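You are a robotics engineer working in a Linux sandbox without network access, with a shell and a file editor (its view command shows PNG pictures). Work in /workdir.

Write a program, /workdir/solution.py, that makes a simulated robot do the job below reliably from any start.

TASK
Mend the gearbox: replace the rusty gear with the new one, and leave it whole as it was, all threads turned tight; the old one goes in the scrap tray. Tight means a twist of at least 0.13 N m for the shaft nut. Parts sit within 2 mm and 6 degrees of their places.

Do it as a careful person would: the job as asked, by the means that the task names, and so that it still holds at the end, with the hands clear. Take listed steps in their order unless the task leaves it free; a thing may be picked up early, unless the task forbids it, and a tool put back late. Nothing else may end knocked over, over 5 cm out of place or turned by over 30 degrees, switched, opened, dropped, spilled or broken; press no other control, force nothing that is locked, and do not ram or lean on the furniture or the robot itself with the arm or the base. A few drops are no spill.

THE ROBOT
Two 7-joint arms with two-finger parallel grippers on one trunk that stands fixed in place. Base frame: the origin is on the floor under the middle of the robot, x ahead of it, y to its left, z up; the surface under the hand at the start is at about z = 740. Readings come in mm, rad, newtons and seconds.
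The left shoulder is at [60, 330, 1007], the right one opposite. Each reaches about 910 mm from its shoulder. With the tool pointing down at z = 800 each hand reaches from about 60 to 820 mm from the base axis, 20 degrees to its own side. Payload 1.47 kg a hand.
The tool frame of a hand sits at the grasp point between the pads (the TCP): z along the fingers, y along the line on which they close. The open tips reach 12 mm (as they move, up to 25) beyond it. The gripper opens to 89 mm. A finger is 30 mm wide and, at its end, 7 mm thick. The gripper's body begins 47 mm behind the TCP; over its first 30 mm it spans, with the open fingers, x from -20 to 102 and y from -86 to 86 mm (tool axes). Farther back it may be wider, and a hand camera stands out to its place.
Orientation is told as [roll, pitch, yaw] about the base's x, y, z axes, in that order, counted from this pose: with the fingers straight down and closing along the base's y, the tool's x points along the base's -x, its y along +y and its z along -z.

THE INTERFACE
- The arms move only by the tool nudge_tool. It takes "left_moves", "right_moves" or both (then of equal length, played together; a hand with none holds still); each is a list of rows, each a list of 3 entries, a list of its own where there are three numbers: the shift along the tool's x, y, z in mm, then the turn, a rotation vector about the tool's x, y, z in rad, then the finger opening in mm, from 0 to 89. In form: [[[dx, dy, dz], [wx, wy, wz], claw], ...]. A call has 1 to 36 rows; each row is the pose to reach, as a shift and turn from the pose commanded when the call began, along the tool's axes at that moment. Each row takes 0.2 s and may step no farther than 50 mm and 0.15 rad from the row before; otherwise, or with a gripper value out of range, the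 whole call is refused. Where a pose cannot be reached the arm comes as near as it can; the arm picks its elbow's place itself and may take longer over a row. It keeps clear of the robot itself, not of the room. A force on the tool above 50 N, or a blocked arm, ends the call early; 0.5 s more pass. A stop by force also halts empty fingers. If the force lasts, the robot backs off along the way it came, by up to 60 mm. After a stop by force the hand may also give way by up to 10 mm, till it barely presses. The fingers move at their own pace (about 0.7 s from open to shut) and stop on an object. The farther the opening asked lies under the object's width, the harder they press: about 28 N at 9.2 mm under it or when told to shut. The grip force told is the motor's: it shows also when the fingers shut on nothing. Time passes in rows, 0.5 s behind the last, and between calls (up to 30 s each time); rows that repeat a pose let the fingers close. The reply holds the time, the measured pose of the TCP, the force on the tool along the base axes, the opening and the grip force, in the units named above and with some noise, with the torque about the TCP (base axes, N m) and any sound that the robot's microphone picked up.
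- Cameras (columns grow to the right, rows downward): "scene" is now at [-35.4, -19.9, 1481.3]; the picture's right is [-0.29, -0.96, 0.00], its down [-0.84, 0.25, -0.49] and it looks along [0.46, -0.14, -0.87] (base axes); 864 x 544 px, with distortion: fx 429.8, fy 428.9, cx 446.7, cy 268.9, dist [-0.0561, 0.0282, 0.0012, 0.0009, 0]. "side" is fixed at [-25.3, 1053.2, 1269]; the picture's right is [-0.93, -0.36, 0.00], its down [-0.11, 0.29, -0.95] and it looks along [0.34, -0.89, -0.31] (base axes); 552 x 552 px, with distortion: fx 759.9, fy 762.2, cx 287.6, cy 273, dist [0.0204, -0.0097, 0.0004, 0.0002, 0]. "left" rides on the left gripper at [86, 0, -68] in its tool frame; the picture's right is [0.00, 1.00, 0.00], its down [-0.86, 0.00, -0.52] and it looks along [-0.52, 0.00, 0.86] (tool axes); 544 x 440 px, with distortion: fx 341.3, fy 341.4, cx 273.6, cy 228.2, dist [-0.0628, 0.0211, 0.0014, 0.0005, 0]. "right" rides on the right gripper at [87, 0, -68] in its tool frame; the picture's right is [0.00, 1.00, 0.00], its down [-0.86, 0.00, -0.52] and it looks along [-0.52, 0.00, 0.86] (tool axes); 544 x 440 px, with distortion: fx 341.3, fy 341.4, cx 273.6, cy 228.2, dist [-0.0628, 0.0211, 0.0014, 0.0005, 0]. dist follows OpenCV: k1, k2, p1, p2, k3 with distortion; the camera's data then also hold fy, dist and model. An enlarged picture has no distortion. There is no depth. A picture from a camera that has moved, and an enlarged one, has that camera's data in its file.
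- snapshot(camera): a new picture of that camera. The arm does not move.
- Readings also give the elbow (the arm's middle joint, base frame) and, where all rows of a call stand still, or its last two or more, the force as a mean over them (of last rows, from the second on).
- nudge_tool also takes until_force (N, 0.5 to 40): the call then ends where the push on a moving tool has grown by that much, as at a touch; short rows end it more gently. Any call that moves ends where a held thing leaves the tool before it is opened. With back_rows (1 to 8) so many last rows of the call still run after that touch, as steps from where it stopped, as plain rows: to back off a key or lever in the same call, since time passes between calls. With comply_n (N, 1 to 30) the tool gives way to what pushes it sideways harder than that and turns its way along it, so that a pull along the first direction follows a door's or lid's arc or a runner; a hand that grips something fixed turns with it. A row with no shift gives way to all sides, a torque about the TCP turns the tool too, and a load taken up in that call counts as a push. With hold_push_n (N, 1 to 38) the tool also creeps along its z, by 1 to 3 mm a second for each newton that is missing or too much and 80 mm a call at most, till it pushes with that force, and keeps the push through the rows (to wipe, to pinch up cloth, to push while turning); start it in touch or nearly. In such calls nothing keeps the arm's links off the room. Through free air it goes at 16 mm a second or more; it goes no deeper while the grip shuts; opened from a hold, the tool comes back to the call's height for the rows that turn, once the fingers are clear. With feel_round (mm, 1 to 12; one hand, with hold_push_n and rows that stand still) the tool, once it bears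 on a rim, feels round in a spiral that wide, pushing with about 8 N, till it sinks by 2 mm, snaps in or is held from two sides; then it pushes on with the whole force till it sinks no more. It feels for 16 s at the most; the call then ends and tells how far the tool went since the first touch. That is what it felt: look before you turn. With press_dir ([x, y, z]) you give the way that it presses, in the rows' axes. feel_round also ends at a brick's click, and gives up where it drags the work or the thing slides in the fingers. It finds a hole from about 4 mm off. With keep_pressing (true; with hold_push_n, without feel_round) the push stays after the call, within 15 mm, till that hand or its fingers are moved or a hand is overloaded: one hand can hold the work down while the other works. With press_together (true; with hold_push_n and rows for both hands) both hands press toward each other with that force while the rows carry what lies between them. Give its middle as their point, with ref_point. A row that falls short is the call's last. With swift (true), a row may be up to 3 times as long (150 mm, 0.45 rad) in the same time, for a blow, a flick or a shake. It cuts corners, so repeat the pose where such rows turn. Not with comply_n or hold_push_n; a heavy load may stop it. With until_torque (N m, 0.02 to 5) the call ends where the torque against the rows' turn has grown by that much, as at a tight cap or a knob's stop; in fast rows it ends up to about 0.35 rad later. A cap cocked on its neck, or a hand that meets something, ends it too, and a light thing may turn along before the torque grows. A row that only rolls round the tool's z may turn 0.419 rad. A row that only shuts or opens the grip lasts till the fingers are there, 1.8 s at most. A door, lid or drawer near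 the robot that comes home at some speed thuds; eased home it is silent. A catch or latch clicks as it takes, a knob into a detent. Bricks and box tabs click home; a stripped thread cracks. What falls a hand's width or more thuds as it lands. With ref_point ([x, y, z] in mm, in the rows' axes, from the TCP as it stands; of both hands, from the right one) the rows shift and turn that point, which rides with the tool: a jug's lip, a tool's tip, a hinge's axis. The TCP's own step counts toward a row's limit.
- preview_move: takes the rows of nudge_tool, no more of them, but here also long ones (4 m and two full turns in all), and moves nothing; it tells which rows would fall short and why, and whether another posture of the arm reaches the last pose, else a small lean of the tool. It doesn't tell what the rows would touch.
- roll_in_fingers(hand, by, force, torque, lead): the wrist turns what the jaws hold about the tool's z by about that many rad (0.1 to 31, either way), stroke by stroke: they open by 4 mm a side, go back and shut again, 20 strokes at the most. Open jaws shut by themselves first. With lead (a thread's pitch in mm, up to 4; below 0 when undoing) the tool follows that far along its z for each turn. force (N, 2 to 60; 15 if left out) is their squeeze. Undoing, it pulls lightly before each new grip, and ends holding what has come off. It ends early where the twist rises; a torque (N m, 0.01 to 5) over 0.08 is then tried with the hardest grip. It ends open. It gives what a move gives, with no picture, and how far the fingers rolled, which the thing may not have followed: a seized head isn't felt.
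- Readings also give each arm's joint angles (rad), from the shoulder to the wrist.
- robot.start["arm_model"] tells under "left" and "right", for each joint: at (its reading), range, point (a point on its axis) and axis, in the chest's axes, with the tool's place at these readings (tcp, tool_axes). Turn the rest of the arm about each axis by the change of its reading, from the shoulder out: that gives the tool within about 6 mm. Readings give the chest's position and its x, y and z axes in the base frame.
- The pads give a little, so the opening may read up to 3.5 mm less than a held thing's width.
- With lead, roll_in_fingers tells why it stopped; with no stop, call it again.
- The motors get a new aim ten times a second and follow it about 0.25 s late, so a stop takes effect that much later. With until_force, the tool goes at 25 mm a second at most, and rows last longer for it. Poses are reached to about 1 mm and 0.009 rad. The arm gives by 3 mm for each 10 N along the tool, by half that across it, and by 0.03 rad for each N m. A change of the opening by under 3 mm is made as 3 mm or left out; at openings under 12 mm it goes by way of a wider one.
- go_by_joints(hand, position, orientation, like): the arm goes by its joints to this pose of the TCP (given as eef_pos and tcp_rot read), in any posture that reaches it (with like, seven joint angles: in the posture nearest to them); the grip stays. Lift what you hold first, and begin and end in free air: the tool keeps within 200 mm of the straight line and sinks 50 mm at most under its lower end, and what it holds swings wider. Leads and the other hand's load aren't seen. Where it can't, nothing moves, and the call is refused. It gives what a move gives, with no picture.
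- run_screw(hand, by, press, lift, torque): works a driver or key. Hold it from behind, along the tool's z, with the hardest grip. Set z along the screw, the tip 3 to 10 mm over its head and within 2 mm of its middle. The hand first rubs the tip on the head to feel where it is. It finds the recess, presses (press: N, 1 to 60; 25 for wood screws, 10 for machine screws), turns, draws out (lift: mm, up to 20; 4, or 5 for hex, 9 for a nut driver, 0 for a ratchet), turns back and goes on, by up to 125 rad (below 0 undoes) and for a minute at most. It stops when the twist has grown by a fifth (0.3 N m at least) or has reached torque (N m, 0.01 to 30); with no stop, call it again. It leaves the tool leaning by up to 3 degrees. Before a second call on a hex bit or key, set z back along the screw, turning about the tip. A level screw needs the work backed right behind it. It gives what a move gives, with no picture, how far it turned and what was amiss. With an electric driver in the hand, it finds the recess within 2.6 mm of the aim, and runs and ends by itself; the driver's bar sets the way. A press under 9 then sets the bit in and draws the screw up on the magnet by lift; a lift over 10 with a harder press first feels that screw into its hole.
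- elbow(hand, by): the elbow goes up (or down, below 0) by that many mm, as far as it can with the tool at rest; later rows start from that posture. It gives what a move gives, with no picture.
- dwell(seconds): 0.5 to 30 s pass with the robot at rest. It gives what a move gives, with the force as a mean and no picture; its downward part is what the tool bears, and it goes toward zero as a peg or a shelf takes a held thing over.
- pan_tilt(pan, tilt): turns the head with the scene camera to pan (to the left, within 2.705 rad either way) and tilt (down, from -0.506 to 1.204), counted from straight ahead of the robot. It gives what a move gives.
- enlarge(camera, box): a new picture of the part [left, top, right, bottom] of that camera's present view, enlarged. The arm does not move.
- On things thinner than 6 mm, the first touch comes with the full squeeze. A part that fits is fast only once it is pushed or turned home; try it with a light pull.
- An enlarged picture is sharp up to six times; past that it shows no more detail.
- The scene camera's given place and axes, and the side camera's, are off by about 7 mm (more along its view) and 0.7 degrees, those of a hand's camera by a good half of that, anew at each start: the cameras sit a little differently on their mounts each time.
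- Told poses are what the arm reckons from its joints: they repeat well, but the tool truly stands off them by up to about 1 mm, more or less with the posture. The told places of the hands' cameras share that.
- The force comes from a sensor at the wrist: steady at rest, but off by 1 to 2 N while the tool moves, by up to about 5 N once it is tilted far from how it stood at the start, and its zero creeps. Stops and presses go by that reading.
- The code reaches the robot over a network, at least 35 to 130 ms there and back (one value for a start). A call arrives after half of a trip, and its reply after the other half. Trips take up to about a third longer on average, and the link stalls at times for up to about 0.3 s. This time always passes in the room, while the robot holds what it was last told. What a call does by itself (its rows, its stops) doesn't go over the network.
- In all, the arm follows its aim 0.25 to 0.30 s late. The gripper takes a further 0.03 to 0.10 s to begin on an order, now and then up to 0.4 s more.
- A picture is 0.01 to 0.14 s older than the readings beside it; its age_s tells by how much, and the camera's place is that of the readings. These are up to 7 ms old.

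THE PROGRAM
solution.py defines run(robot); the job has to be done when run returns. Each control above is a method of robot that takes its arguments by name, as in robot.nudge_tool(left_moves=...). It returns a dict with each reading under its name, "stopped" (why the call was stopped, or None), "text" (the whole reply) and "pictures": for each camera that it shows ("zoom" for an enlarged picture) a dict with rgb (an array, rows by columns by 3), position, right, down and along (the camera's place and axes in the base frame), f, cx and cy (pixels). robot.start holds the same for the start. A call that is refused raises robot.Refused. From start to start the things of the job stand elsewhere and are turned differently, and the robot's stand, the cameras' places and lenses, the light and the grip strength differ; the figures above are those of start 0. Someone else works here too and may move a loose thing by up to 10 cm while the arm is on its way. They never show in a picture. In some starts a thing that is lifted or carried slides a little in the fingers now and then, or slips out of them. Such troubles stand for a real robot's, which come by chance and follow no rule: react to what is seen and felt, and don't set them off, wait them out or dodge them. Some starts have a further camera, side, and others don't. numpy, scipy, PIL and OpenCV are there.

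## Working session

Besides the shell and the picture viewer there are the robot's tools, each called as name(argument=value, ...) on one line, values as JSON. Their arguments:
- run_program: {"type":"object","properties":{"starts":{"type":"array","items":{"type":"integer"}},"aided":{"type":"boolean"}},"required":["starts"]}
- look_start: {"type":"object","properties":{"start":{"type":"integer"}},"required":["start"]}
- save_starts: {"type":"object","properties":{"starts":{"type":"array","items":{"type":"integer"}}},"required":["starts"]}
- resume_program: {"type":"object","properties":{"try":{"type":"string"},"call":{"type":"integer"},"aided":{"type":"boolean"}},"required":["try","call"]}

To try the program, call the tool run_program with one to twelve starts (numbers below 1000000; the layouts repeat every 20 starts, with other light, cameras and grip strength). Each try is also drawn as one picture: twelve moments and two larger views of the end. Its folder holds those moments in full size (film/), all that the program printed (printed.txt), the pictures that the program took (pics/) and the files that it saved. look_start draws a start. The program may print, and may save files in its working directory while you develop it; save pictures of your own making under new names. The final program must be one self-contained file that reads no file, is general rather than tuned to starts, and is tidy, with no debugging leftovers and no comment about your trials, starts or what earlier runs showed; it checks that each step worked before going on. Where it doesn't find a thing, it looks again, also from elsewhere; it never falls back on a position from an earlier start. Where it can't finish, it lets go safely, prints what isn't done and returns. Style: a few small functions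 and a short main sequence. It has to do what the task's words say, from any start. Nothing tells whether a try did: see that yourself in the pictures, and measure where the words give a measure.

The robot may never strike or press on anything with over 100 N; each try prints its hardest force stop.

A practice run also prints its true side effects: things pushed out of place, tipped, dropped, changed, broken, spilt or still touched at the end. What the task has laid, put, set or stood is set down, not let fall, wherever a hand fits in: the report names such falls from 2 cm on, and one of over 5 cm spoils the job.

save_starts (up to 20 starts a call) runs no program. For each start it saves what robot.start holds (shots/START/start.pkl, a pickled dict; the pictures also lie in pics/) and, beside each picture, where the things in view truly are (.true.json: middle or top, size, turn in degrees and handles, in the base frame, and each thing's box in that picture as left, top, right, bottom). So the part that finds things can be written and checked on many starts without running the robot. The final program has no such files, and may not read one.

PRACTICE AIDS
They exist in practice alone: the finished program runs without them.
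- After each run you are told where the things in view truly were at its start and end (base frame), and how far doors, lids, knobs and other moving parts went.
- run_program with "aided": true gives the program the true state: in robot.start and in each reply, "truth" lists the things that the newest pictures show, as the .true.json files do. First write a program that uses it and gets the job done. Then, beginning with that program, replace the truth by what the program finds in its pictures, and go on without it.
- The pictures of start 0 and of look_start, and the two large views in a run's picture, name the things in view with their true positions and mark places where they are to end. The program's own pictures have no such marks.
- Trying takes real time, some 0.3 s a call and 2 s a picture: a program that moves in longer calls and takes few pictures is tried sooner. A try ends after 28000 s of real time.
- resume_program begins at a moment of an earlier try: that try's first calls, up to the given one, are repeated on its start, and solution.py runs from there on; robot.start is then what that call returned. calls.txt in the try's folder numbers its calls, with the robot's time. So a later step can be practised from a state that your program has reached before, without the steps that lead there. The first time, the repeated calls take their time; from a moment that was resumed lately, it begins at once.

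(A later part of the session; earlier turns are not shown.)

```bash
cd /workdir && cat src/d_colour.py src/e_arm.py src/f_job.py
```

```text
# ---------------------------------------------------------------- things known by their colour

def materials(pic, centre, half, cell):
    """A plan view sorted into mat, yellow paint, wood and red plastic; the mat sets the colour cast."""
    colours, places, seen = plan_view(pic, centre, half, cell)
    red, green, blue = np.log(cv2.GaussianBlur(colours, (0, 0), 0.7) + 6).transpose(2, 0, 1)
    warm, yellow = red - green, green - blue
    greenish = seen & (warm < -0.22)
    if greenish.sum() > 0.05 * seen.sum():
        warm = warm - np.clip(np.median(warm[greenish]) + 0.33, -0.12, 0.12)
        yellow = yellow - np.clip(np.median(yellow[greenish]) - 0.11, -0.15, 0.15)
    masks = {"mat": warm < -0.19, "red": warm > 0.5,
             "paint": (np.abs(warm - 0.14) < 0.2) & (yellow > 0.37),
             "wood": (np.abs(warm - 0.14) < 0.11) & (np.abs(yellow - 0.26) < 0.13)}
    return {name: (mask & seen).astype(np.float32) for name, mask in masks.items()}, places


def box_stencil(length, width, yaw, cell, half):
    steps = np.arange(-round(half / cell), round(half / cell) + 1) * cell
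    local = (steps[:, None] + 1j * steps) * np.exp(-1j * yaw)
    return ((np.abs(local.real) <= length / 2) & (np.abs(local.imag) <= width / 2)).astype(np.float32)


def ring_stencil(inner, outer, cell):
    steps = np.arange(-round(outer / cell), round(outer / cell) + 1) * cell
    radii = np.hypot(steps[:, None], steps)
    return ((radii >= inner) & (radii <= outer)).astype(np.float32)


def cover(mask, stencil):
    """The share of the stencil that the mask covers, for each place of the stencil."""
    return cv2.filter2D(mask, -1, stencil / stencil.sum(), borderType=cv2.BORDER_CONSTANT)


def peak(scores, places, least):
    best = np.unravel_index(scores.argmax(), scores.shape)
    return places[best] if scores[best] >= least else None


def spot_stand(pic):
    """The middle of the gearbox stand: a yellow frame with mat around it."""
    masks, places = materials(pic, np.array([550.0, 0.0, BENCH + 10]), 750, 5.0)
    scores = []
    for yaw in np.arange(0, math.pi, math.pi / 16):
        core, case, stand, near, far = (box_stencil(200 + more, 150 + more, yaw, 5.0, 170)
                                        for more in (-90, -50, -5, 15, 50))
        scores.append(cover(masks["paint"], stand - case) - cover(masks["paint"] + masks["mat"], core)
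                      + 0.5 * cover(masks["mat"], far - near))
    return peak(np.max(scores, 0), places, 0.7)


def spot_new_gear(pic):
    """The new gear: a small steel disc with the wooden board around it."""
    masks, places = materials(pic, np.array([550.0, 0.0, BENCH + PEG_TOP]), 750, 2.5)
    steel = 1 - np.clip(sum(masks.values()), 0, 1)
    scores = np.minimum(cover(steel, ring_stencil(8, 19, 2.5)), 0.6) + 2 * cover(masks["wood"], ring_stencil(30, 44, 2.5))
    return peak(scores, places, 2.35)


def room_in(mask, cell):
    """For each cell, how far it lies within the mask."""
    return cv2.distanceTransform(cv2.medianBlur(mask.astype(np.uint8), 3), cv2.DIST_L2, 5) * cell


def spot_tray(pic, centre=(550.0, 0.0), half=750, cell=4.0):
    """The tray's opening, x along its length: the widest red patch. The score tells how well its size fits."""
    masks, places = materials(pic, at_height(centre, BENCH + TRAY_RIM), half, cell)
    red = masks["red"].astype(np.uint8)
    cv2.drawContours(red, cv2.findContours(red, cv2.RETR_EXTERNAL, cv2.CHAIN_APPROX_SIMPLE)[0], -1, 1, cv2.FILLED)
    room = room_in(red, cell)
    if room.max() < 48:
        return None
    _, patches = cv2.connectedComponents((room > 20).astype(np.uint8))
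    middle, sides, angle = cv2.minAreaRect(places[patches == patches.flat[room.argmax()]][:, :2].astype(np.float32))
    misfit = np.abs(np.sort(sides) + 40 - [130, 160]).max()
    yaw = math.radians(angle + 90 * (sides[0] < sides[1]))
    return Sight(at_height(middle, BENCH + TRAY_RIM), spin(yaw), 1 - misfit / 30)


# ---------------------------------------------------------------- an arm

def tip_reach(opening):
    """How far the fingertips, which swing on 55 mm links, stand beyond the TCP."""
    return math.sqrt(55.0 ** 2 - (opening / 2 - 9.0) ** 2) - 30.0


class Arm:
    """One arm and its camera. A hand's pose has z up and x away from the camera; its tool axes are rot @ DOWN."""

    def __init__(self, robot, side, where):
        self.robot, self.side, self.where, self.reply = robot, side, where, robot.start
        self.sign = 1 if side == "left" else -1
        self.shoulder = np.array([60.0, 330.0 * self.sign])
        self.aim, self.claw = self.pose(), min(89.0, float(self.read("opening")))
        self.camera = carried(robot.start["pictures"][side], *inverse(self.aim))
        self.mount, self.calibrated = np.zeros(6), False
        self.load, self.hold, self.resting = None, None, False

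    def read(self, name):
        return np.array(self.reply[f"{self.side}_{name}"], float)

    def pose(self):
        return Pose(self.read("eef_pos"), Rotation.from_euler("xyz", self.read("tcp_rot")).as_matrix())

    def reaches(self, point):
        return 210 < span(point, self.shoulder) < REACH

    def bearing(self, point):
        return math.atan2(point[1] - self.shoulder[1], point[0] - self.shoulder[0])

    def wrist(self, pose):
        """The angle of the last joint at this pose."""
        return wrapped(self.sign * (yaw_of(pose.rot) - self.bearing(pose.pos)) - math.pi)

    def heading(self, pose):
        """The pose's yaw, counted on through the wrist's range without a jump."""
        return self.bearing(pose.pos) + self.sign * (self.wrist(pose) + math.pi)

    def jump(self, pose):
        """Goes by the joints to a pose in free air, with the elbow up."""
        like = [-self.sign * self.bearing(pose.pos), -0.1, 0.0, 2.0, 0.0, 1.2, self.wrist(pose)]
        self.reply = self.robot.go_by_joints(hand=self.side, position=pose.pos.tolist(), like=like,
                                             orientation=[0.0, 0.0, yaw_of(pose.rot)])
        self.aim, self.resting = self.pose(), False

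    def rest(self):
        if not self.resting:
            if self.aim.pos[2] < BENCH + 220:
                self.move(at_height(self.aim.pos, BENCH + 220))
            self.jump(Pose(np.array([300.0, 480.0 * self.sign, BENCH + 380]), spin(self.sign * math.pi / 2)))
            self.resting = True

    def rows(self, waypoints, step, roll=0.41):
        """Even steps from the present aim through the waypoints, each a (position, rot, opening)."""
        rows, start = [], self.aim
        for pos, rot, claw in waypoints:
            end = Pose(pos, rot)
            yaw, swing = self.heading(start), self.heading(end) - self.heading(start)
            lean, tip = lean_of(start.rot), lean_of(rot) - lean_of(start.rot)
            way = pos - start.pos
            only_rolls = np.linalg.norm(way) < 3 and span(pos, start.pos) < 0.01 and np.linalg.norm(tip) < 1e-4
            count = math.ceil(max(1, np.linalg.norm(way) / step,
                                  (abs(swing) + np.linalg.norm(tip)) / (roll if only_rolls else 0.145)))
            rows += [(start.pos + way * k, turn(lean + tip * k) @ spin(yaw + swing * k), claw)
                     for k in np.arange(1, count + 1) / count]
            start = end
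        return rows

    def play(self, rows, **options):
        """Runs the rows; tells whether a touch or a twist ended them early."""
        for first in range(0, len(rows), 36):
            batch, axes = rows[first:first + 36], self.aim.rot @ DOWN
            moves = [[(axes.T @ (pos - self.aim.pos)).tolist(), turn_of(axes.T @ rot @ DOWN).tolist(), float(claw)]
                     for pos, rot, claw in batch]
            self.reply = self.robot.nudge_tool(**{f"{self.side}_moves": moves}, **options)
            self.aim, self.claw = Pose(*batch[-1][:2]), batch[-1][2]
            stopped = self.reply["stopped"]
            short = np.linalg.norm(self.pose().pos - self.aim.pos) > 10
            if stopped or short or "hold_push_n" in options:
                self.aim = self.pose()
            self.check_load()
            if (stopped or short) and not options:
                raise Mishap(stopped or f"the {self.side} hand fell short")
            if stopped:
                return True
        return False

    def follow(self, waypoints, step=45.0, roll=0.41, **options):
        return self.play(self.rows(waypoints, step, roll), **options)

    def move(self, pos, rot=None, claw=None, **options):
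        return self.follow([(pos, self.aim.rot if rot is None else rot, self.claw if claw is None else claw)], **options)

    def feel(self, pos, force, rot=None):
        """Goes slowly toward pos; tells whether something was touched."""
        return self.move(pos, rot, step=4.0, until_force=force)

    def check_load(self):
        if self.load and self.read("opening") < self.load.width - 5:
            part, last, self.load = self.load, compose(self.pose(), self.hold), None
            self.where[part] = Pose(at_height(last.pos, BENCH + part.height), spin(yaw_of(last.rot)))
            raise Mishap(f"the {part.name} has left the fingers")

    def release(self):
        self.load, claw = None, min(89.0, float(self.read("opening")) + 12)
        self.follow([(*self.aim, claw), (self.aim.pos + 25 * self.aim.rot[:, 2], self.aim.rot, claw)])

    def settle(self):
        """Lets the arm come to rest, and draws the reckoned aim toward where it stands."""
        self.reply = self.robot.dwell(seconds=0.5)
        pos, rot = self.pose()
        self.aim = Pose(0.3 * self.aim.pos + 0.7 * pos, turn(turn_of(rot @ self.aim.rot.T) / 2) @ self.aim.rot)
        self.check_load()

    def placed(self, pic):
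        """The camera's data as they follow from the hand's readings and the calibrated mount."""
        offset = axes_of(pic) @ axes_of(self.camera).T @ self.camera["position"]
        return remounted(dict(pic, position=self.pose().pos + offset), self.mount)

    def snapshot(self):
        self.settle()
        return self.placed(self.robot.snapshot(camera=self.side)["pictures"][self.side])

    def zoom(self, point, half):
        self.settle()
        box = box_around(self.placed(carried(self.camera, *self.pose())), point, half)
        return with_gradients(self.placed(self.robot.enlarge(camera=self.side, box=box)["pictures"]["zoom"]))


# ---------------------------------------------------------------- the bench

class Bench:
    """What is known about the work place."""

    def __init__(self, robot):
        self.robot = robot
        self.seats, self.where, self.failed = {}, {}, []
        self.arms = [Arm(robot, side, self.where) for side in ("left", "right")]
        self.fitter = self.gearbox = self.board = self.tray = None
        self.top, self.yaw = BENCH, math.pi / 2
        self.head, self.head_error = robot.start["pictures"]["scene"], np.zeros(3)

    def use(self, arm):
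        """Gives this arm the bench to itself."""
        for other in self.arms:
            if other is not arm:
                other.rest()
        arm.resting = False
        return arm

    def arm_for(self, point, preferred=None):
        preferred = preferred or self.fitter
        if preferred and preferred.reaches(point):
            return preferred
        return min(self.arms, key=lambda arm: abs(span(point, arm.shoulder) - 400))

    def across(self, arm):
        """The hand's turn in which the fingers close across the line of the two shafts."""
        side = arm.sign * math.pi / 2
        return spin(side + wrapped(self.yaw - side, math.pi))

    def headroom(self, point):
        """The height at which a hand with a part in it passes over everything at this place."""
        return self.top + float(np.interp(span(point, self.gearbox), [105, 175], [155, 95]))

    def scene(self):
        self.head = carried(self.robot.snapshot(camera="scene")["pictures"]["scene"], self.head_error, LEVEL)
        return self.head

    def scene_zoom(self, point, half):
        reply = self.robot.enlarge(camera="scene", box=box_around(self.head, point, half))
        return with_gradients(carried(reply["pictures"]["zoom"], self.head_error, LEVEL))


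def travel(bench, arm, goal, claw=None):
    """Up, over and down to the goal."""
    start, claw = arm.aim, arm.claw if claw is None else claw
    if span(start.pos, goal.pos) < 3 and np.linalg.norm(turn_of(start.rot.T @ goal.rot)) < 0.05:
        arm.move(*goal, claw)
        return
    rows = arm.rows([(at_height(goal.pos, max(goal.pos[2], bench.headroom(goal.pos))), goal.rot, claw)], 34.0)
    over = [(at_height(pos, max(pos[2], bench.headroom(pos))), rot, claw) for pos, rot, _ in rows]
    if start.pos[2] < bench.headroom(start.pos) - 3:
        over.insert(0, (at_height(start.pos, bench.headroom(start.pos)), start.rot, arm.claw))
    arm.follow(over + [(*goal, claw)] * bool(goal.pos[2] < over[-1][0][2]), step=49.0)


def view_pose(bench, point, rot, beyond=50.0, above=80.0):
    """A pose from which the hand's camera looks down on the point, with the fingers that far beyond it."""
    pos = point + beyond * rot[:, 0]
    return Pose(at_height(pos, max(point[2] + above, bench.headroom(pos))), rot)


def overviews(bench):
    """Pictures of the bench, from more and more places."""
    yield bench.scene()
    for pan, tilt in ((0.0, 1.0), (0.5, 0.9), (-0.5, 0.9)):
        bench.robot.pan_tilt(pan=pan, tilt=tilt)
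        yield bench.scene()
    bench.robot.pan_tilt(pan=0.0, tilt=1.0)
    for arm in bench.arms[::-1]:
        for y in (380.0, 100.0):
            bench.use(arm).rest()
            arm.jump(Pose(np.array([400.0, y * arm.sign, BENCH + 380]), spin(arm.sign * math.pi / 2)))
            yield arm.snapshot()


def spot(bench, finder, name):
    for pic in overviews(bench):
        place = finder(pic)
        if place is not None:
            return place
    raise Stuck(f"the {name} was not found")


# ---------------------------------------------------------------- calibration

def solve_mount(views, top=None):
    """The camera's mounting error that makes several (picture, sight) of one part agree, and the part's place."""
    def misses(x):
        gaps = [x[:6] / [2.0, 2.0, 5.0, 0.006, 0.006, 0.006], [0.0 if top is None else (x[8] - top) / 0.2]]
        for pic, sight in views:
            true = remounted(pic, x[:6])
            distance = np.linalg.norm(sight.pos - pic["position"])
            gaps.append((project(true, x[6:]) - project(pic, sight.pos)) * distance / pic["f"] / 0.2)
            gaps.append([(np.linalg.norm(x[6:] - true["position"]) - distance) / 1.5])
        return np.concatenate(gaps)

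    result = least_squares(misses, np.concatenate([np.zeros(6), views[0][1].pos]), x_scale="jac")
    if np.abs(result.fun).max() > 6:
        raise Mishap("the views of the part disagree")
    return result.x[:6], result.x[6:]


def feel_top(arm, part, place):
    """The height of a part's top, felt with the shut fingers."""
    arm.follow([(at_height(place, arm.aim.pos[2]), arm.aim.rot, 0), (place + UP * (tip_reach(0) + 12), arm.aim.rot, 0)])
    if not arm.feel(place + UP * (tip_reach(0) - 14), 3.0):
        raise Mishap(f"the {part.name} was not felt")
    top = arm.pose().pos[2] - tip_reach(0)
    arm.move(arm.aim.pos + 20 * UP)
    LOG("felt", top, place)
    return top


def calibrate(bench, arm, part, place):
    """Calibrates the hand's camera on a part: looks at it from both sides and touches its top."""
    arm.mount, views = np.zeros(6), []
    near, far = bench.across(arm), bench.across(arm) @ spin(math.pi)
    travel(bench, arm, view_pose(bench, place, near, 20, 140), claw=50)
    first = find(arm.zoom(place, 75), part, Pose(place, LEVEL), 65, rises=(-20, -10, 0, 10), tilt=0.02)
    place = first.pos
    for rot, beyond, above in ((near, 50, 80), (near, 0, 45), (far, 0, 45), (far, 50, 80)):
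        arm.move(*view_pose(bench, place, rot, beyond, above))
        pic = arm.zoom(place, part.radius + 25)
        sight = find(pic, part, Pose(place, LEVEL), 15, rises=(-6, 0, 6), tilt=0.02)
        if min(first.score, sight.score) < 0.5:
            raise Mishap(f"the {part.name} was not seen")
        views.append((pic, sight))
    arm.mount, place = solve_mount(views, feel_top(arm, part, solve_mount(views)[1]))
    arm.calibrated = True
    pics = [remounted(pic, arm.mount) for pic, _ in views]
    LOG("calibrated", arm.side, arm.mount, place, [round(s.score, 2) for _, s in views], [s.pos for _, s in views])
    return Pose(place, refine(pics, part, Pose(place, views[0][1].rot), tilt=1e-3).rot)


def survey_bench(bench):
    """Finds the things of the job and gives the gearbox to the arm that reaches most of them."""
    for arm in bench.arms:
        arm.rest()
    bench.board = spot(bench, spot_new_gear, NEW.name)
    bench.tray = spot(bench, spot_tray, "scrap tray")
    bench.gearbox = spot(bench, spot_stand, "gearbox")
    LOG("spotted", bench.board, bench.tray.pos, bench.tray.score, bench.gearbox)

    def effort(arm):
        stretch = span(bench.gearbox, arm.shoulder)
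        return stretch + 3 * max(stretch - 560, 0) - 150 * (arm.reaches(bench.board) + arm.reaches(bench.tray.pos))

    bench.fitter = min(bench.arms, key=effort)


def survey_gearbox(bench):
    """Notes where each part sits in the gearbox."""
    afar, arm = bench.scene_zoom(at_height(bench.gearbox, BENCH + NUT_TOP), 90), bench.use(bench.fitter)
    nut = calibrate(bench, arm, NUT, at_height(bench.gearbox, BENCH + NUT_TOP))
    under = nut.pos - NUT.height * UP
    arm.move(*view_pose(bench, under, arm.aim.rot, 30, 110), claw=50)
    plate = find(arm.zoom(under, 62), PLATE, Pose(under, LEVEL), 25, rise=0.5, tilt=1e-3)
    LOG("plate", plate.pos, plate.score, span(plate.pos, under))
    if plate.score < 0.4 or abs(span(plate.pos, under) - 21) > 2:
        raise Mishap("the bridge plate was not seen")
    outward = spin(yaw_of(plate.rot) + math.pi * (plate.rot[:, 0] @ (under - plate.pos) < 0))
    bench.top, bench.gearbox, bench.yaw = nut.pos[2] - NUT_TOP, under - 21 * outward[:, 0], yaw_of(outward)
    bench.seats.update({NUT: nut, PLATE: Pose(bench.gearbox, outward)})
    for level, part in enumerate((RED, YELLOW, BLUE, RUSTY)):
        bench.seats[part] = Pose(under - UP * (PLATE.height + level * part.height), outward)
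    bench.where.update({**bench.seats, NEW: Pose(bench.board, outward)})
    bench.seats[NEW] = bench.seats[RUSTY]
    by_head = find(afar, PLATE, bench.seats[PLATE], 40, [outward], rise=0.1, tilt=1e-3)
    LOG("head", bench.gearbox - by_head.pos, by_head.score)
    if by_head.score > 0.35:
        bench.head_error = bench.head_error + bench.gearbox - by_head.pos
```

```bash
cd /workdir && cat src/g_handle.py src/h_steps.py
```

```text
# ---------------------------------------------------------------- finding a part

def tint(pic, points):
    """How reddish and how yellowish the picture is at these points."""
    red, green, blue = np.log(sample(pic["rgb"], project(pic, points)[None])[0] + 6.0).T
    return float(np.median(red - green)), float(np.median(green - blue))


def is_part(bench, pic, part, sight, least):
    """Tells a part from a poor match, from the gears of the other shaft, and from things of another colour."""
    middle = part.middle(sight)
    if sight.score < least or not -8 < middle[2] - bench.top < 130:
        return False
    if part is NUT:
        return tint(pic, middle + circle(7.0))[1] > 0.25
    if span(middle, 2 * bench.gearbox - bench.seats[NUT].pos) < 12 and middle[2] < bench.gearbox[2] - 10:
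        return False
    warmth, _ = tint(pic, sight.pos + circle(17.0) @ sight.rot.T)
    return warmth > 0.02 if part is RUSTY else warmth < 0.1 or part is not NEW


def on_shaft(bench, pose):
    return span(pose.pos, bench.seats[NUT].pos) < 8


def nearest_turn(part, rot, near):
    """Of the turns in which the part looks as it does in rot, the one nearest to near."""
    return rot @ spin(part.pitch * round(yaw_of(rot.T @ near) / part.pitch))


def look_at(bench, arm, part, guess, rot=None):
    """A close look at a part where it is thought to be; its pose, or None."""
    rot = bench.across(arm) if rot is None else rot
    beyond = 25.0 if part is NUT else 75.0 if on_shaft(bench, guess) else 50.0
    travel(bench, arm, view_pose(bench, guess.pos, rot, beyond), claw=part.width + 14)
    pic = arm.zoom(guess.pos, part.radius + 22)
    sight = find(pic, part, guess, 20, part.spins(guess.rot) + part.lying() * (part is NUT), (-6, 0, 6))
    sight = refine([pic], part, sight)
    LOG("look", part.name, part.middle(sight), round(math.degrees(yaw_of(sight.rot)), 1), round(math.degrees(tilt_of(sight.rot)), 1), round(sight.score, 2), np.round(tint(pic, sight.pos + circle(7 if part is NUT else 17)), 2))
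    if not is_part(bench, pic, part, sight, 0.55 if part in (NUT, PLATE) else 0.42):
        return None
    rot = spin(yaw_of(sight.rot)) if tilt_of(sight.rot) < 0.06 else sight.rot
    bench.where[part] = Pose(sight.pos, nearest_turn(part, rot, bench.where[part].rot))
    return bench.where[part]


def leaning(part, *tilts):
    """Turns of a part that leans by these angles, to any side."""
    return [rot for tilt in tilts for axis in circle(tilt, corners=round(5 + 14 * tilt)) for rot in part.spins(turn(axis), 2.2)]


def guesses_in(bench, pic, part, centre, reach, rots, rises):
    """The one or two likeliest places of a part in a wide picture."""
    centre = at_height(centre, bench.top + part.height / 2)
    sights = [refine([pic], part, guess, 10.0, 0.3) for guess in match(pic, part, centre, reach, rots, rises, keep=20)]
    sights = sorted((sight for sight in sights if is_part(bench, pic, part, sight, 0.4)), key=lambda sight: -sight.score)
    LOG("guess", part.name, len(rots), [(part.middle(s).round(), round(math.degrees(tilt_of(s.rot))), round(s.score, 2)) for s in sights[:1]])
    return sights[:1] + [sight for sight in sights if span(sight.pos, sights[0].pos) > 20][:1]


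def search(bench, arm, part):
    """Guesses for a lost part with the side to look from: near its last place, on the gearbox, then anywhere."""
    last, box = at_height(bench.where[part].pos, bench.top), at_height(bench.gearbox, bench.top + 30)
    for rot in (bench.across(arm), bench.across(arm) @ spin(math.pi)):
        travel(bench, bench.use(arm), view_pose(bench, last, rot, -40, 240), claw=89)
        pic = with_gradients(arm.snapshot())
        yield from ((guess, rot) for guess in guesses_in(bench, pic, part, last, 130, part.lying(), (0, 14)))
        if span(last, box) < 200:
            travel(bench, bench.use(arm), view_pose(bench, box, rot, 0, 200), claw=89)
            pic = arm.zoom(box, 105)
            for rots in (part.lying(), leaning(part, 0.35, 0.7)):
                yield from ((guess, rot) for guess in guesses_in(bench, pic, part, box, 100, rots, range(10, 120, 15)))
    for shift in circle(170, corners=6):
        pic = bench.scene_zoom(last + shift, 150)
        yield from ((guess, None) for guess in guesses_in(bench, pic, part, last + shift, 150, part.lying(), (6,)))


def locate(bench, part, preferred=None, rot=None):
    """The arm for a part, and the part's pose as that arm sees it now."""
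    def closely(guess, rot):
        arm = bench.use(bench.arm_for(guess.pos, preferred))
        return arm, look_at(bench, arm, part, guess, rot)

    arm, pose = closely(bench.where[part], rot)
    guesses = search(bench, arm, part)
    while pose is None:
        guess = next(guesses, None)
        if guess is None:
            raise Mishap(f"the {part.name} was not found")
        arm, pose = closely(*guess)
    if arm.calibrated:
        return arm, pose
    calibrate(bench, arm, part, pose.pos)
    return locate(bench, part, arm, rot)


# ---------------------------------------------------------------- planning a grip

def obstacles(bench, but):
    """Points on the upper edges of the gearbox, the tray and the other parts."""
    shaft = [circle(r, 21) + z * UP for r, z in ((4, STUD_TOP), (8, 92), (12, 39))]
    cluster = [circle(r, -21) + z * UP for r, z in ((4, 104), (14, 92), (19, 66), (22, 53), (31, 39))]
    rounded = np.sign(circle(1, corners=90)) * np.abs(circle(1, corners=90)) ** 0.6
    bosses = [circle(6, corners=8) + [x, y, 30] for x, y, _ in np.vstack([rectangle(60, 98), rectangle(140, 0)[:2]])]
    case = [rounded * [69, 46, 0] + 30 * UP, rounded * [65, 42, 0] + 30 * UP]
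    stand = [np.mgrid[-100:101:10, -75:76:10, 10:11].reshape(3, -1).T]
    gearbox = at_height(bench.gearbox, bench.top) + np.vstack(shaft + cluster + bosses + case + stand) @ bench.seats[PLATE].rot.T
    rim = bench.tray.pos + np.vstack([np.linspace(a, b, 20) for a, b in sides_of(rectangle(158, 128))]) @ bench.tray.rot.T
    return np.vstack([gearbox, rim] + [part.edges(pose)[0][::3] for part, pose in bench.where.items() if part is not but])


def lowest_of(rot, claw):
    """The height of the hand's lowest corner above its TCP."""
    tips = rectangle(30, claw + 14) - tip_reach(claw) * UP
    body = np.vstack([rectangle(40, 172), rectangle(40, 60) - [86, 0, 0]]) + 44 * UP
    return float((np.vstack([tips, body]) @ rot[2]).min())


def clash(points, hand, claw):
    """How deep the hand would cut into the points as it comes along its fingers to this pose."""
    x, y, z = ((points - hand.pos) @ hand.rot).T
    out = np.abs(y) - claw / 2
    fingers = np.interp(out, [-3, -2, 8, 9, 17, 42, 43], [999, -tip_reach(claw), -tip_reach(claw), -8, -8, 40, 999])
    underside = np.minimum(np.where(np.abs(x) < 17, fingers, 999), np.where((x > -108) & (x < 40) & (out < 45), 44, 999))
    return float(np.max(z - underside, initial=0.0))


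def righting(hold):
    """The hand's lean that brings a part held so as near to upright as the hand's shape allows over the bench."""
    x, y, z = hold[:, 2]
    return turn([np.clip(math.atan2(y, math.hypot(x, z)), -0.6, 0.6), 0, 0]) @ turn([0, np.clip(-math.atan2(x, z), -0.45, 0.9), 0])


def grip_height(bench, part):
    """How far above a part's top the TCP stands in the grip; at the seat the gripper's body must clear the stud."""
    return max(tip_reach(part.width) + part.bare - part.height, bench.top + STUD_TOP - 45 - bench.seats[part].pos[2])


def grip_poses(bench, arm, part, pose):
    """The hand's poses in which the pads would meet the part squarely, each with how far it is from the usual one."""
    usual = pose.rot @ bench.seats[part].rot.T @ bench.across(arm)
    usual = nearest_turn(part, pose.rot, bench.across(arm)) if part is NUT else usual
    loose, height = not on_shaft(bench, pose), grip_height(bench, part) + part.height / 2
    on_side = part is NUT and abs(pose.rot[2, 2]) < 0.7
    for angle in np.arange(0, math.tau - 0.01, part.pitch / (1 + on_side)):
        for dip in np.arange(0, math.tau - 0.01, math.tau / 24) if loose else [0.0]:
            rot = usual @ spin(angle) @ turn([0, dip, 0])
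            for aside in (0, -8, 8)[:1 + 2 * loose] * (tilt_of(rot) < 0.95):
                oddness = 0.3 * abs(wrapped(angle)) * (tilt_of(pose.rot) < 0.3) + 2 * (dip > 0) + abs(aside) / 6
                yield Pose(part.middle(pose) + rot @ [aside, 0, height], rot), oddness


def plan_grip(bench, arm, part, pose):
    """The best grip: deep on the part, clear of other things, able to right it, and unlike any that has failed."""
    points, floor = obstacles(bench, part), max(part.body(pose)[:, 2].min(), bench.top)
    points = points[np.linalg.norm(points - pose.pos, axis=1) < 150]
    plans = []
    for hand, cost in grip_poses(bench, arm, part, pose):
        sunk = floor + 1 - hand.pos[2] - lowest_of(hand.rot, part.width)
        back = max(clash(points, hand, part.width + 12), sunk / hand.rot[2, 2])
        hold = hand.rot.T @ pose.rot
        cost += back + 2 * tilt_of(hand.rot) + 10 * tilt_of(righting(hold) @ hold) + 99 * (abs(arm.wrist(hand)) > 2.7)
        cost += 3 * sum(span(pos, pose.pos) < 4 and np.abs(rot - hand.rot).max() < 0.4 for pos, rot in bench.failed)
        plans.append((cost, back, Pose(hand.pos + back * hand.rot[:, 2], hand.rot)))
    cost, back, hand = min(plans, key=lambda plan: plan[0])
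    if cost > 0.3: LOG("plan", round(cost, 1), "back", round(back, 1), "yaw", round(math.degrees(yaw_of(hand.rot))), "tilt", round(math.degrees(tilt_of(hand.rot))), "dip", round(math.degrees(tilt_of(hand.rot.T @ pose.rot))), (part.middle(pose) - hand.pos) @ hand.rot)
    return hand


# ---------------------------------------------------------------- picking and laying

def straddle(bench, arm, part, hand):
    """Brings the open fingers down to both sides of a part."""
    travel(bench, arm, Pose(hand.pos + hand.rot[:, 2] * (part.height + 2), hand.rot), part.width + 12)
    if arm.feel(hand.pos, 6.0) and np.linalg.norm(arm.aim.pos - hand.pos) > 6:
        raise Mishap(f"the fingers met something on the way to the {part.name}")


def check_grip(arm, part):
    if not -3.5 < arm.read("opening") - part.width < 5:
        raise Mishap(f"the fingers did not close on the {part.name}")


def pick(bench, arm, part, pose):
    hand = plan_grip(bench, arm, part, pose)
    bench.failed.append(Pose(pose.pos, hand.rot))
    straddle(bench, arm, part, hand)
    arm.move(arm.aim.pos, claw=part.width - 12)
    check_grip(arm, part)
    bench.failed.pop()
    arm.load, arm.hold = part, compose(inverse(arm.pose()), pose)
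    if span(pose.pos, bench.gearbox) < 100:
        arm.move(at_height(arm.aim.pos, bench.headroom(pose.pos)), step=10.0)


def is_level(hold):
    return tilt_of(hold.rot) < 0.1 and abs(hold.pos[0]) < 5


def take(bench, part, goal, level=True):
    """Gets the part into the hand that reaches the goal; to change hands or level it, it is laid down between."""
    taker = bench.arm_for(goal)
    for _ in range(7):
        holder = next((arm for arm in bench.arms if arm.load), None)
        if holder is taker and (is_level(holder.hold) or not level):
            return taker
        if holder:
            lay(bench, holder, free_spot(bench, holder, taker))
        arm, pose = locate(bench, part, taker)
        pick(bench, arm, part, pose)
    raise Mishap(f"the {part.name} could not be taken up level")


def check_hold(arm):
    """Measures how the part lies in the fingers, which centre it between them."""
    pic = arm.zoom(compose(arm.pose(), arm.hold).pos, arm.load.radius + 8)
    part, hand = arm.load, arm.pose()
    rots = [hand.rot @ turn([0, dip, 0]) @ arm.hold.rot @ spin(angle)
            for dip in np.linspace(-0.45, 0.45, 7) for angle in np.linspace(-0.12, 0.12, 7)]
    sight = find(pic, part.between_pads(arm.hold), compose(hand, arm.hold), 9, rots, (-6, -3, 0), rise=10.0)
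    guess = compose(hand, arm.hold); LOG("hold", part.name, compose(inverse(hand), sight).pos, (sight.pos - guess.pos) @ hand.rot, np.degrees(turn_of(sight.rot @ guess.rot.T) @ hand.rot).round(1), round(sight.score, 2))
    if sight.score > 0.4:
        pos, rot = compose(inverse(hand), sight)
        rot, dip = nearest_turn(part, rot, arm.hold.rot), lean_of(rot)[1]
        arm.hold = Pose(pos * [1, 0, 1], turn([0, dip * (abs(dip) > 0.025), 0]) @ spin(yaw_of(rot)))
    return sight.score > 0.4 and is_level(arm.hold)


def laying_pose(arm, place, rot):
    """The hand's pose in which the held part, as upright as may be, or a fingertip just touches the place."""
    hand = Pose(np.zeros(3), rot @ righting(arm.hold.rot))
    held = compose(hand, arm.hold)
    low = min(arm.load.body(held)[:, 2].min(), lowest_of(hand.rot, arm.load.width))
    return Pose(place - at_height(arm.load.middle(held), low), hand.rot)


def bare_places(bench, part, arms):
    """Bare places on the mat or the board, in front of the gearbox, that these arms reach; the best first."""
    masks, places = materials(bench.scene(), at_height(bench.gearbox, bench.top), 480, 4.0)
    table = cv2.morphologyEx(masks["mat"], cv2.MORPH_CLOSE, np.ones((1, 101), np.uint8))
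    on_mat = np.minimum(room_in(masks["mat"], 4.0), room_in(table, 4.0) - 12)
    on_board = room_in(masks["wood"], 4.0) * (np.linalg.norm(places - bench.board, axis=-1) < 260) - 8
    room = np.maximum(on_mat, on_board) - part.radius
    places = places + (on_board > on_mat)[..., None] * BOARD * UP
    costs = np.linalg.norm((places - bench.gearbox)[..., :2], axis=-1) + 25 * np.maximum(26 - room, 0)
    for arm in arms:
        stretch = np.linalg.norm(places[..., :2] - arm.shoulder, axis=-1)
        costs += np.where((stretch < 260) | (stretch > REACH - 20), np.inf, np.maximum(np.abs(stretch - 450) - 130, 0))
    costs[(room < 12) | (places[..., 0] > bench.gearbox[0] - 60)] = np.inf
    return places.reshape(-1, 3)[np.argsort(costs, axis=None)[:np.isfinite(costs).sum()]]


def free_spot(bench, arm, taker):
    """A place where the arm can lay its part down and the taker can pick it up."""
    part, points = arm.load, obstacles(bench, arm.load)
    laying = laying_pose(arm, np.zeros(3), bench.across(arm))
    taking = Pose(UP * tip_reach(part.width), bench.across(taker))
    for _ in range(2):
        for place in bare_places(bench, part, {arm, taker}):
            apart = np.linalg.norm((points - place)[:, :2], axis=1).min() > part.radius + 10
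            if apart and not any(clash(points - place, hand, part.width + 20) for hand in (laying, taking)):
                LOG("spot", part.name, place)
                return place
        arm.rest()
    raise Mishap(f"there is no room to lay the {part.name} down")


def lay(bench, arm, place, rot=None, guarded=12.0):
    """Sets the held part down on the place, by touch."""
    part, hand = arm.load, laying_pose(arm, place, bench.across(arm) if rot is None else rot)
    travel(bench, bench.use(arm), Pose(hand.pos + guarded * UP, hand.rot))
    if not arm.feel(hand.pos - 8 * UP, 3.0) or arm.aim.pos[2] > hand.pos[2] + 9:
        raise Mishap(f"the {part.name} did not come to rest where it should")
    bench.where[part] = compose(hand, arm.hold)
    arm.release()


# ---------------------------------------------------------------- the gears and the plate

def park(bench, part):
    arm = take(bench, part, bench.gearbox, level=False)
    lay(bench, arm, free_spot(bench, arm, arm))


def view_tray(bench, arm):
    """Looks down into the tray; gives the hand's turn in which the fingers open toward two of its corners."""
    def cornerwise():
        yaw = arm.sign * 2.1
        return spin(yaw + wrapped(yaw_of(bench.tray.rot) + math.pi / 4 - yaw, math.pi / 2))

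    for _ in range(3):
        travel(bench, bench.use(arm), view_pose(bench, bench.tray.pos, cornerwise(), -20, 210))
        tray = spot_tray(arm.snapshot(), bench.tray.pos, 240, 2.0)
        LOG("tray", tray and (tray.pos, math.degrees(yaw_of(tray.rot)), tray.score))
        if tray is None:
            arm.rest()
        bench.tray = tray or spot(bench, spot_tray, "scrap tray")
        if tray and tray.score > 0.5:
            return cornerwise()
    raise Mishap("the scrap tray was not seen whole")


def scrap(bench, part):
    arm = take(bench, part, bench.tray.pos)
    rot = view_tray(bench, arm)
    lay(bench, arm, at_height(bench.tray.pos, bench.top + TRAY_FLOOR), rot, TRAY_RIM + 4)
    arm, pose = locate(bench, part, arm, rot)
    view_tray(bench, arm)
    x, y, _ = np.abs(compose(inverse(bench.tray), pose).pos)
    if x > 60 or y > 45:
        raise Mishap(f"the {part.name} does not lie in the tray")


def lower_onto(bench, arm, seat, rot, entries, slack):
    """Brings the held part down to within slack of the seat; it creeps where its foot meets one of the entries."""
    part = arm.load
    travel(bench, arm, Pose(at_height(seat.pos, bench.headroom(seat.pos)), rot))
    if not check_hold(arm):
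        park(bench, part)
        raise Mishap(f"the {part.name} had shifted in the fingers")
    goal = compose(Pose(seat.pos, nearest_turn(part, seat.rot, rot @ arm.hold.rot)), inverse(arm.hold))
    gaps = [bench.top + entry + part.height - seat.pos[2] for entry in entries]
    arm.follow([(at_height(goal.pos, z), goal.rot, arm.claw) for z in (arm.aim.pos[2], goal.pos[2] + gaps[0] + 4)], 15.0)
    ladder = [gaps[0] + 2.5]
    while ladder[-1] > -2:
        ladder.append(ladder[-1] - (1.5 if any(-3 < ladder[-1] - gap < 5 for gap in gaps + [-2]) else 4.0))
    arm.play([(goal.pos + gap * UP, goal.rot, arm.claw) for gap in ladder], until_force=5.0)
    LOG("gap", arm.pose().pos - goal.pos)
    if arm.pose().pos[2] > goal.pos[2] + slack:
        arm.play(2 * [(*arm.aim, arm.claw)], hold_push_n=8, feel_round=4)
        LOG("gap2", arm.pose().pos - goal.pos)
    if arm.pose().pos[2] > goal.pos[2] + slack:
        raise Mishap(f"the {part.name} did not go onto the shaft")


def is_seated(bench, part, pose):
    pos, rot = compose(inverse(bench.seats[part]), pose)
    LOG("seated", part.name, pos, round(math.degrees(tilt_of(rot)), 1), round(math.degrees(yaw_of(rot)), 1))
    return (np.abs(pos) < [2, 2, 3]).all() and tilt_of(rot) < 0.1 and abs(wrapped(yaw_of(rot), part.pitch)) < 0.085


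def fit(bench, part):
    seat, arm = bench.seats[part], take(bench, part, bench.gearbox)
    entries = [STUD_TOP, PIN_TOP] if part is PLATE else [SHOULDER]
    lower_onto(bench, arm, seat, bench.across(arm), entries, 6.0)
    bench.where[part] = Pose(seat.pos, compose(arm.pose(), arm.hold).rot)
    arm.release()
    if not is_seated(bench, part, locate(bench, part)[1]):
        raise Mishap(f"the {part.name} does not sit in its place")


# ---------------------------------------------------------------- the nut

def nut_on_stud(bench):
    """Looks for the nut; its pose, with the height felt, if it is on the stud, else None."""
    arm, nut = locate(bench, NUT)
    if span(nut.pos, bench.seats[NUT].pos) > 4 or nut.pos[2] < bench.gearbox[2] or tilt_of(nut.rot) > 0.2:
        return None
    return Pose(at_height(bench.seats[NUT].pos, feel_top(arm, NUT, nut.pos)), spin(yaw_of(nut.rot)))


def wrench(bench, arm, top, angle):
    """The hand's pose at the nut on the stud, turned by that angle from the middle of the wrist's range."""
    pos = at_height(bench.seats[NUT].pos, top + grip_height(bench, NUT))
    return Pose(pos, spin(arm.bearing(pos) + math.pi + angle))


def stroke(bench, arm, nut, way):
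    """The hand's first and last pose for the longest turn of the nut (way 1 undoes), and the nut's pose after it."""
    lost = way * yaw_of(wrench(bench, arm, 0, -way * SWING).rot.T @ nut.rot)
    lost = (lost + 0.1) % NUT.pitch - 0.1
    top = max(nut.pos[2] + way * LEAD * (2 * SWING - lost) / math.tau, bench.seats[NUT].pos[2])
    start, end = wrench(bench, arm, nut.pos[2], way * (lost - SWING)), wrench(bench, arm, top, way * SWING)
    return start, end, Pose(at_height(nut.pos, top), end.rot)


def wind_back(arm, start):
    """Waypoints that let go of the nut and turn the open hand to the start of a stroke."""
    claw = NUT.width + 12
    return [(*arm.aim, claw), (start.pos, spin(yaw_of(arm.aim.rot)), claw), (*start, claw)]


def unscrew(bench):
    """Turns the nut till a light pull takes it off."""
    arm, nut = bench.fitter, nut_on_stud(bench)
    if nut is None:
        return
    straddle(bench, arm, NUT, stroke(bench, arm, nut, 1)[0])
    shut = NUT.width - 12
    for _ in range(12):
        start, end, nut = stroke(bench, arm, nut, 1)
        arm.follow(wind_back(arm, start))
        slack = arm.read("wrist_force")[2]
        arm.follow([(*start, shut), (*end, shut)] + 2 * [(end.pos + 2.2 * UP, end.rot, shut)])
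        check_grip(arm, NUT)
        if arm.read("wrist_force")[2] > slack - 1.5 and not arm.move(end.pos + 8 * UP, step=2.0, until_force=4.0):
            arm.load, arm.hold = NUT, Pose(-grip_height(bench, NUT) * UP, LEVEL)
            return
    raise Mishap("the nut did not come off")


def tighten(arm, idle):
    """Turns the nut on in small steps; tells whether it took the twist."""
    readings, twist, width = [idle], 0.0, arm.read("opening")
    while twist < TWIST_WANTED and arm.read("opening") < width + 1.2:
        pose = Pose(arm.aim.pos, arm.aim.rot @ spin(-0.06))
        if abs(arm.wrist(pose)) > SWING + 0.25 or (len(readings) > 8 and twist < 0.06):
            return False
        arm.move(*pose)
        readings.append(arm.read("ft_torque")[2])
        twist = max(twist, np.mean(readings[-2:]) - idle)
    LOG("twists", np.array(readings))
    return twist >= TWIST_NEEDED


def screw_down(bench, arm, nut):
    shut, idle = NUT.width - 12, [arm.read("ft_torque")[2]]
    for _ in range(14):
        start, end, nut = stroke(bench, arm, nut, -1)
        arm.follow(wind_back(arm, start) + [(*start, shut)])
        check_grip(arm, NUT)
        idle.append(arm.read("ft_torque")[2])
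        near = nut.pos[2] < bench.seats[NUT].pos[2] + 0.8
        if arm.move(end.pos - 0.5 * UP, end.rot, roll=0.25 if near else 0.41, until_torque=0.1):
            if tighten(arm, np.median(idle)):
                return
            nut = Pose(arm.aim.pos - grip_height(bench, NUT) * UP, arm.aim.rot)
    raise Mishap("the nut did not come tight")


def fasten(bench):
    arm, seat = bench.fitter, bench.seats[NUT]
    nut = nut_on_stud(bench) if span(bench.where[NUT].pos, seat.pos) < 15 and not arm.load else None
    if nut:
        straddle(bench, arm, NUT, stroke(bench, arm, nut, -1)[0])
    else:
        take(bench, NUT, bench.gearbox)
        nut = Pose(seat.pos + THREAD * UP, wrench(bench, arm, 0, SWING).rot)
        lower_onto(bench, arm, nut, nut.rot, [STUD_TOP], 2.2)
    bench.where[NUT], arm.load = seat, None
    screw_down(bench, arm, nut)
    arm.release()
    nut = nut_on_stud(bench)
    if nut is None or nut.pos[2] > seat.pos[2] + 1.8:
        unscrew(bench)
        raise Mishap("the nut did not come down to its seat")


# ---------------------------------------------------------------- the job

def back_off(bench):
    """Opens the empty hands and lifts all hands off the work."""
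    for arm in bench.arms:
        if not arm.resting and bench.gearbox is not None:
            if not arm.load:
                arm.release()
            arm.move(at_height(arm.aim.pos, max(arm.aim.pos[2], bench.headroom(arm.aim.pos))), step=20.0)


def attempt(bench, step, *args, tries=6):
    for count in range(tries):
        try:
            if count:
                back_off(bench)
            return step(bench, *args)
        except (Mishap, bench.robot.Refused) as mishap:
            print(f"Setback: {mishap}")
            LOG("MISHAP", mishap)
    raise Stuck("too many setbacks")


def withdraw(bench):
    """Lays down what a hand still holds and takes both hands away."""
    for arm in bench.arms:
        if arm.load:
            lay(bench, arm, free_spot(bench, arm, arm))
        arm.rest()


def run(robot):
    robot = Spy(robot)  # DEBUG
    bench = Bench(robot)
    steps = [("find the things", survey_bench), ("measure the gearbox", survey_gearbox), ("undo the nut", unscrew)]
    steps += [(f"lay the {part.name} aside", park, part) for part in (NUT, PLATE, RED, YELLOW, BLUE)]
    steps += [("put the rusty gear in the scrap tray", scrap, RUSTY)]
    steps += [(f"fit the {part.name}", fit, part) for part in (NEW, BLUE, YELLOW, RED, PLATE)]
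    steps += [("tighten the nut", fasten), ("take the hands away", withdraw)]
    try:
        while steps:
            LOG("STEP", steps[0][0])
            attempt(bench, *steps[0][1:])
            steps.pop(0)
    except Stuck as reason:
        print(f"Giving up: {reason}. Not done: {', '.join(step[0] for step in steps)}.")
        try:
            attempt(bench, back_off)
            attempt(bench, withdraw)
        except Stuck:
            print("The hands could not be taken away.")
```

```bash
cd /workdir && ./rep 015
```

```text
== 015_start22 STEP take the hands away
  inj shaft nut -> rel -58 -24 25 tilt 99 guesses 4 line 88
  SLIP bridge plate -> rel 0 0 96 tilt 0 guesses 2 line 148
  inj bridge plate -> rel -117 -4 4 tilt 180 guesses 1 line 188
     MISHAP the fingers did not close on the bridge plate 207
     MISHAP the fingers did not close on the bridge plate 218
  inj red-ringed gear -> rel -85 -43 17 tilt 23 guesses 0 line 253
  inj blue-ringed gear -> rel -81 -66 18 tilt 146 guesses 3 line 307
  inj rusty gear -> rel 0 -21 46 tilt 0 guesses 0 line 351
     MISHAP the fingers met something on the way to the rusty gear 361
  inj new gear -> rel -41 399 26 tilt 0 guesses 0 line 438
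     MISHAP the blue-ringed gear does not sit in its place 501
     MISHAP the blue-ringed gear does not sit in its place 529
     MISHAP the blue-ringed gear does not sit in its place 557
     MISHAP the blue-ringed gear had shifted in the fingers 581
     MISHAP the blue-ringed gear does not sit in its place 607
  inj yellow-ringed gear -> rel -170 -12 6 tilt 0 guesses 0 line 648
  inj red-ringed gear -> rel -147 -63 6 tilt 180 guesses 1 line 687
  SLIP red-ringed gear -> rel -145 -66 6 tilt 180 guesses 0 line 707
  inj shaft nut -> rel -59 -47 21 tilt 0 guesses 0 line 794
== 015_start25 STEP fit the bridge plate
  inj shaft nut -> rel -92 -3 7 tilt 0 guesses 0 line 88
  inj bridge plate -> rel -21 -1 96 tilt 6 guesses 2 line 125
  inj new gear -> rel -30 118 13 tilt 159 guesses 4 line 258
     gap2 [-0.663  0.58  -1.775] 322
  inj yellow-ringed gear -> rel -44 -117 14 tilt 19 guesses 1 line 342
  inj red-ringed gear -> rel -94 24 14 tilt 18 guesses 1 line 391
  inj bridge plate -> rel -90 -49 4 tilt 0 guesses 0 line 441
     MISHAP the fingers did not close on the bridge plate 452
     MISHAP the fingers did not close on the bridge plate 463
     MISHAP the fingers did not close on the bridge plate 474
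     MISHAP the fingers met something on the way to the bridge plate 484
     MISHAP the fingers did not close on the bridge plate 495
== 015_start26 STEP take the hands away
  inj shaft nut -> rel -101 -2 7 tilt 0 guesses 0 line 88
     MISHAP the fingers met something on the way to the shaft nut 98
  inj yellow-ringed gear -> rel -105 -50 14 tilt 160 guesses 1 line 168
     gap2 [-0.667  0.236 -1.093] 249
  inj red-ringed gear -> rel -109 24 6 tilt 0 guesses 1 line 318
     MISHAP the fingers met something on the way to the red-ringed gear 336
  inj bridge plate -> rel -110 1 4 tilt 0 guesses 0 line 391
  inj shaft nut -> rel -55 14 24 tilt 92 guesses 1 line 430
     MISHAP the fingers did not close on the shaft nut 453
  SLIP shaft nut -> rel -66 -3 25 tilt 90 guesses 1 line 467
== 015_start29 STEP fit the blue-ringed gear
  inj shaft nut -> rel -219 -38 7 tilt 0 guesses 5 line 88
     MISHAP the fingers did not close on the shaft nut 125
  inj yellow-ringed gear -> rel -84 183 27 tilt 22 guesses 0 line 264
     MISHAP the yellow-ringed gear did not come to rest where it should 288
  inj new gear -> rel -83 195 25 tilt 22 guesses 0 line 398
  inj blue-ringed gear -> rel -133 -124 24 tilt 90 guesses 1 line 439
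     MISHAP the fingers did not close on the blue-ringed gear 459
     MISHAP stopped in row 1 (right hand): the force on the tool passed its 470
     MISHAP the fingers did not close on the blue-ringed gear 481
     MISHAP the fingers did not close on the blue-ringed gear 492
     MISHAP the fingers did not close on the blue-ringed gear 503
== 015_start30 STEP fit the blue-ringed gear
  inj shaft nut -> rel -72 -7 21 tilt 0 guesses 0 line 88
  inj bridge plate -> rel -116 75 4 tilt 0 guesses 0 line 125
  SLIP red-ringed gear -> rel 0 -21 85 tilt 0 guesses 2 line 151
  inj red-ringed gear -> rel -90 33 15 tilt 19 guesses 1 line 182
  SLIP red-ringed gear -> rel -90 33 15 tilt 19 guesses 0 line 202
  inj rusty gear -> rel -11 -49 43 tilt 9 guesses 2 line 273
  inj new gear -> rel -43 327 18 tilt 0 guesses 0 line 328
  inj blue-ringed gear -> rel -132 -5 16 tilt 29 guesses 1 line 367
     MISHAP the fingers did not close on the blue-ringed gear 387
     MISHAP the fingers did not close on the blue-ringed gear 400
     MISHAP the fingers did not close on the blue-ringed gear 413
     MISHAP the fingers did not close on the blue-ringed gear 424
     MISHAP the fingers did not close on the blue-ringed gear 436
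== 015_start33 STEP fit the yellow-ringed gear
  inj shaft nut -> rel -87 -18 11 tilt 96 guesses 0 line 88
  SLIP shaft nut -> rel -90 -14 10 tilt 92 guesses 1 line 102
  inj yellow-ringed gear -> rel -24 65 40 tilt 0 guesses 1 line 183
  inj new gear -> rel -28 217 26 tilt 25 guesses 2 line 269
  inj yellow-ringed gear -> rel -24 111 16 tilt 25 guesses 2 line 349
     MISHAP the fingers did not close on the yellow-ringed gear 375
     MISHAP the fingers did not close on the yellow-ringed gear 386
     MISHAP the fingers did not close on the yellow-ringed gear 397
     MISHAP the fingers did not close on the yellow-ringed gear 408
     MISHAP the fingers did not close on the yellow-ringed gear 419
== 015_start35 STEP lay the yellow-ringed gear aside
  inj shaft nut -> rel -158 16 7 tilt 0 guesses 1 line 88
  inj bridge plate -> rel -147 9 4 tilt 0 guesses 1 line 130
  inj yellow-ringed gear -> rel -27 -114 15 tilt 23 guesses 2 line 189
     MISHAP the fingers did not close on the yellow-ringed gear 211
     MISHAP the fingers did not close on the yellow-ringed gear 221
     MISHAP the fingers did not close on the yellow-ringed gear 231
     MISHAP the fingers did not close on the yellow-ringed gear 242
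     MISHAP the fingers did not close on the yellow-ringed gear 253
== 015_start38 STEP put the rusty gear in the scrap tray
  inj shaft nut -> rel -119 23 7 tilt 0 guesses 1 line 88
  inj bridge plate -> rel -174 69 4 tilt 0 guesses 9 line 130
  inj red-ringed gear -> rel -103 27 13 tilt 14 guesses 0 line 260
  inj rusty gear -> rel -12 -50 35 tilt 28 guesses 3 line 327
  SLIP rusty gear -> rel -12 -50 35 tilt 28 guesses 6 line 352
  SLIP rusty gear -> rel -14 -50 35 tilt 28 guesses 3 line 391
  SLIP rusty gear -> rel -13 -50 35 tilt 28 guesses 2 line 417
  SLIP rusty gear -> rel -13 -50 35 tilt 28 guesses 3 line 442
  SLIP rusty gear -> rel -13 -50 35 tilt 28 guesses 0 line 467
```

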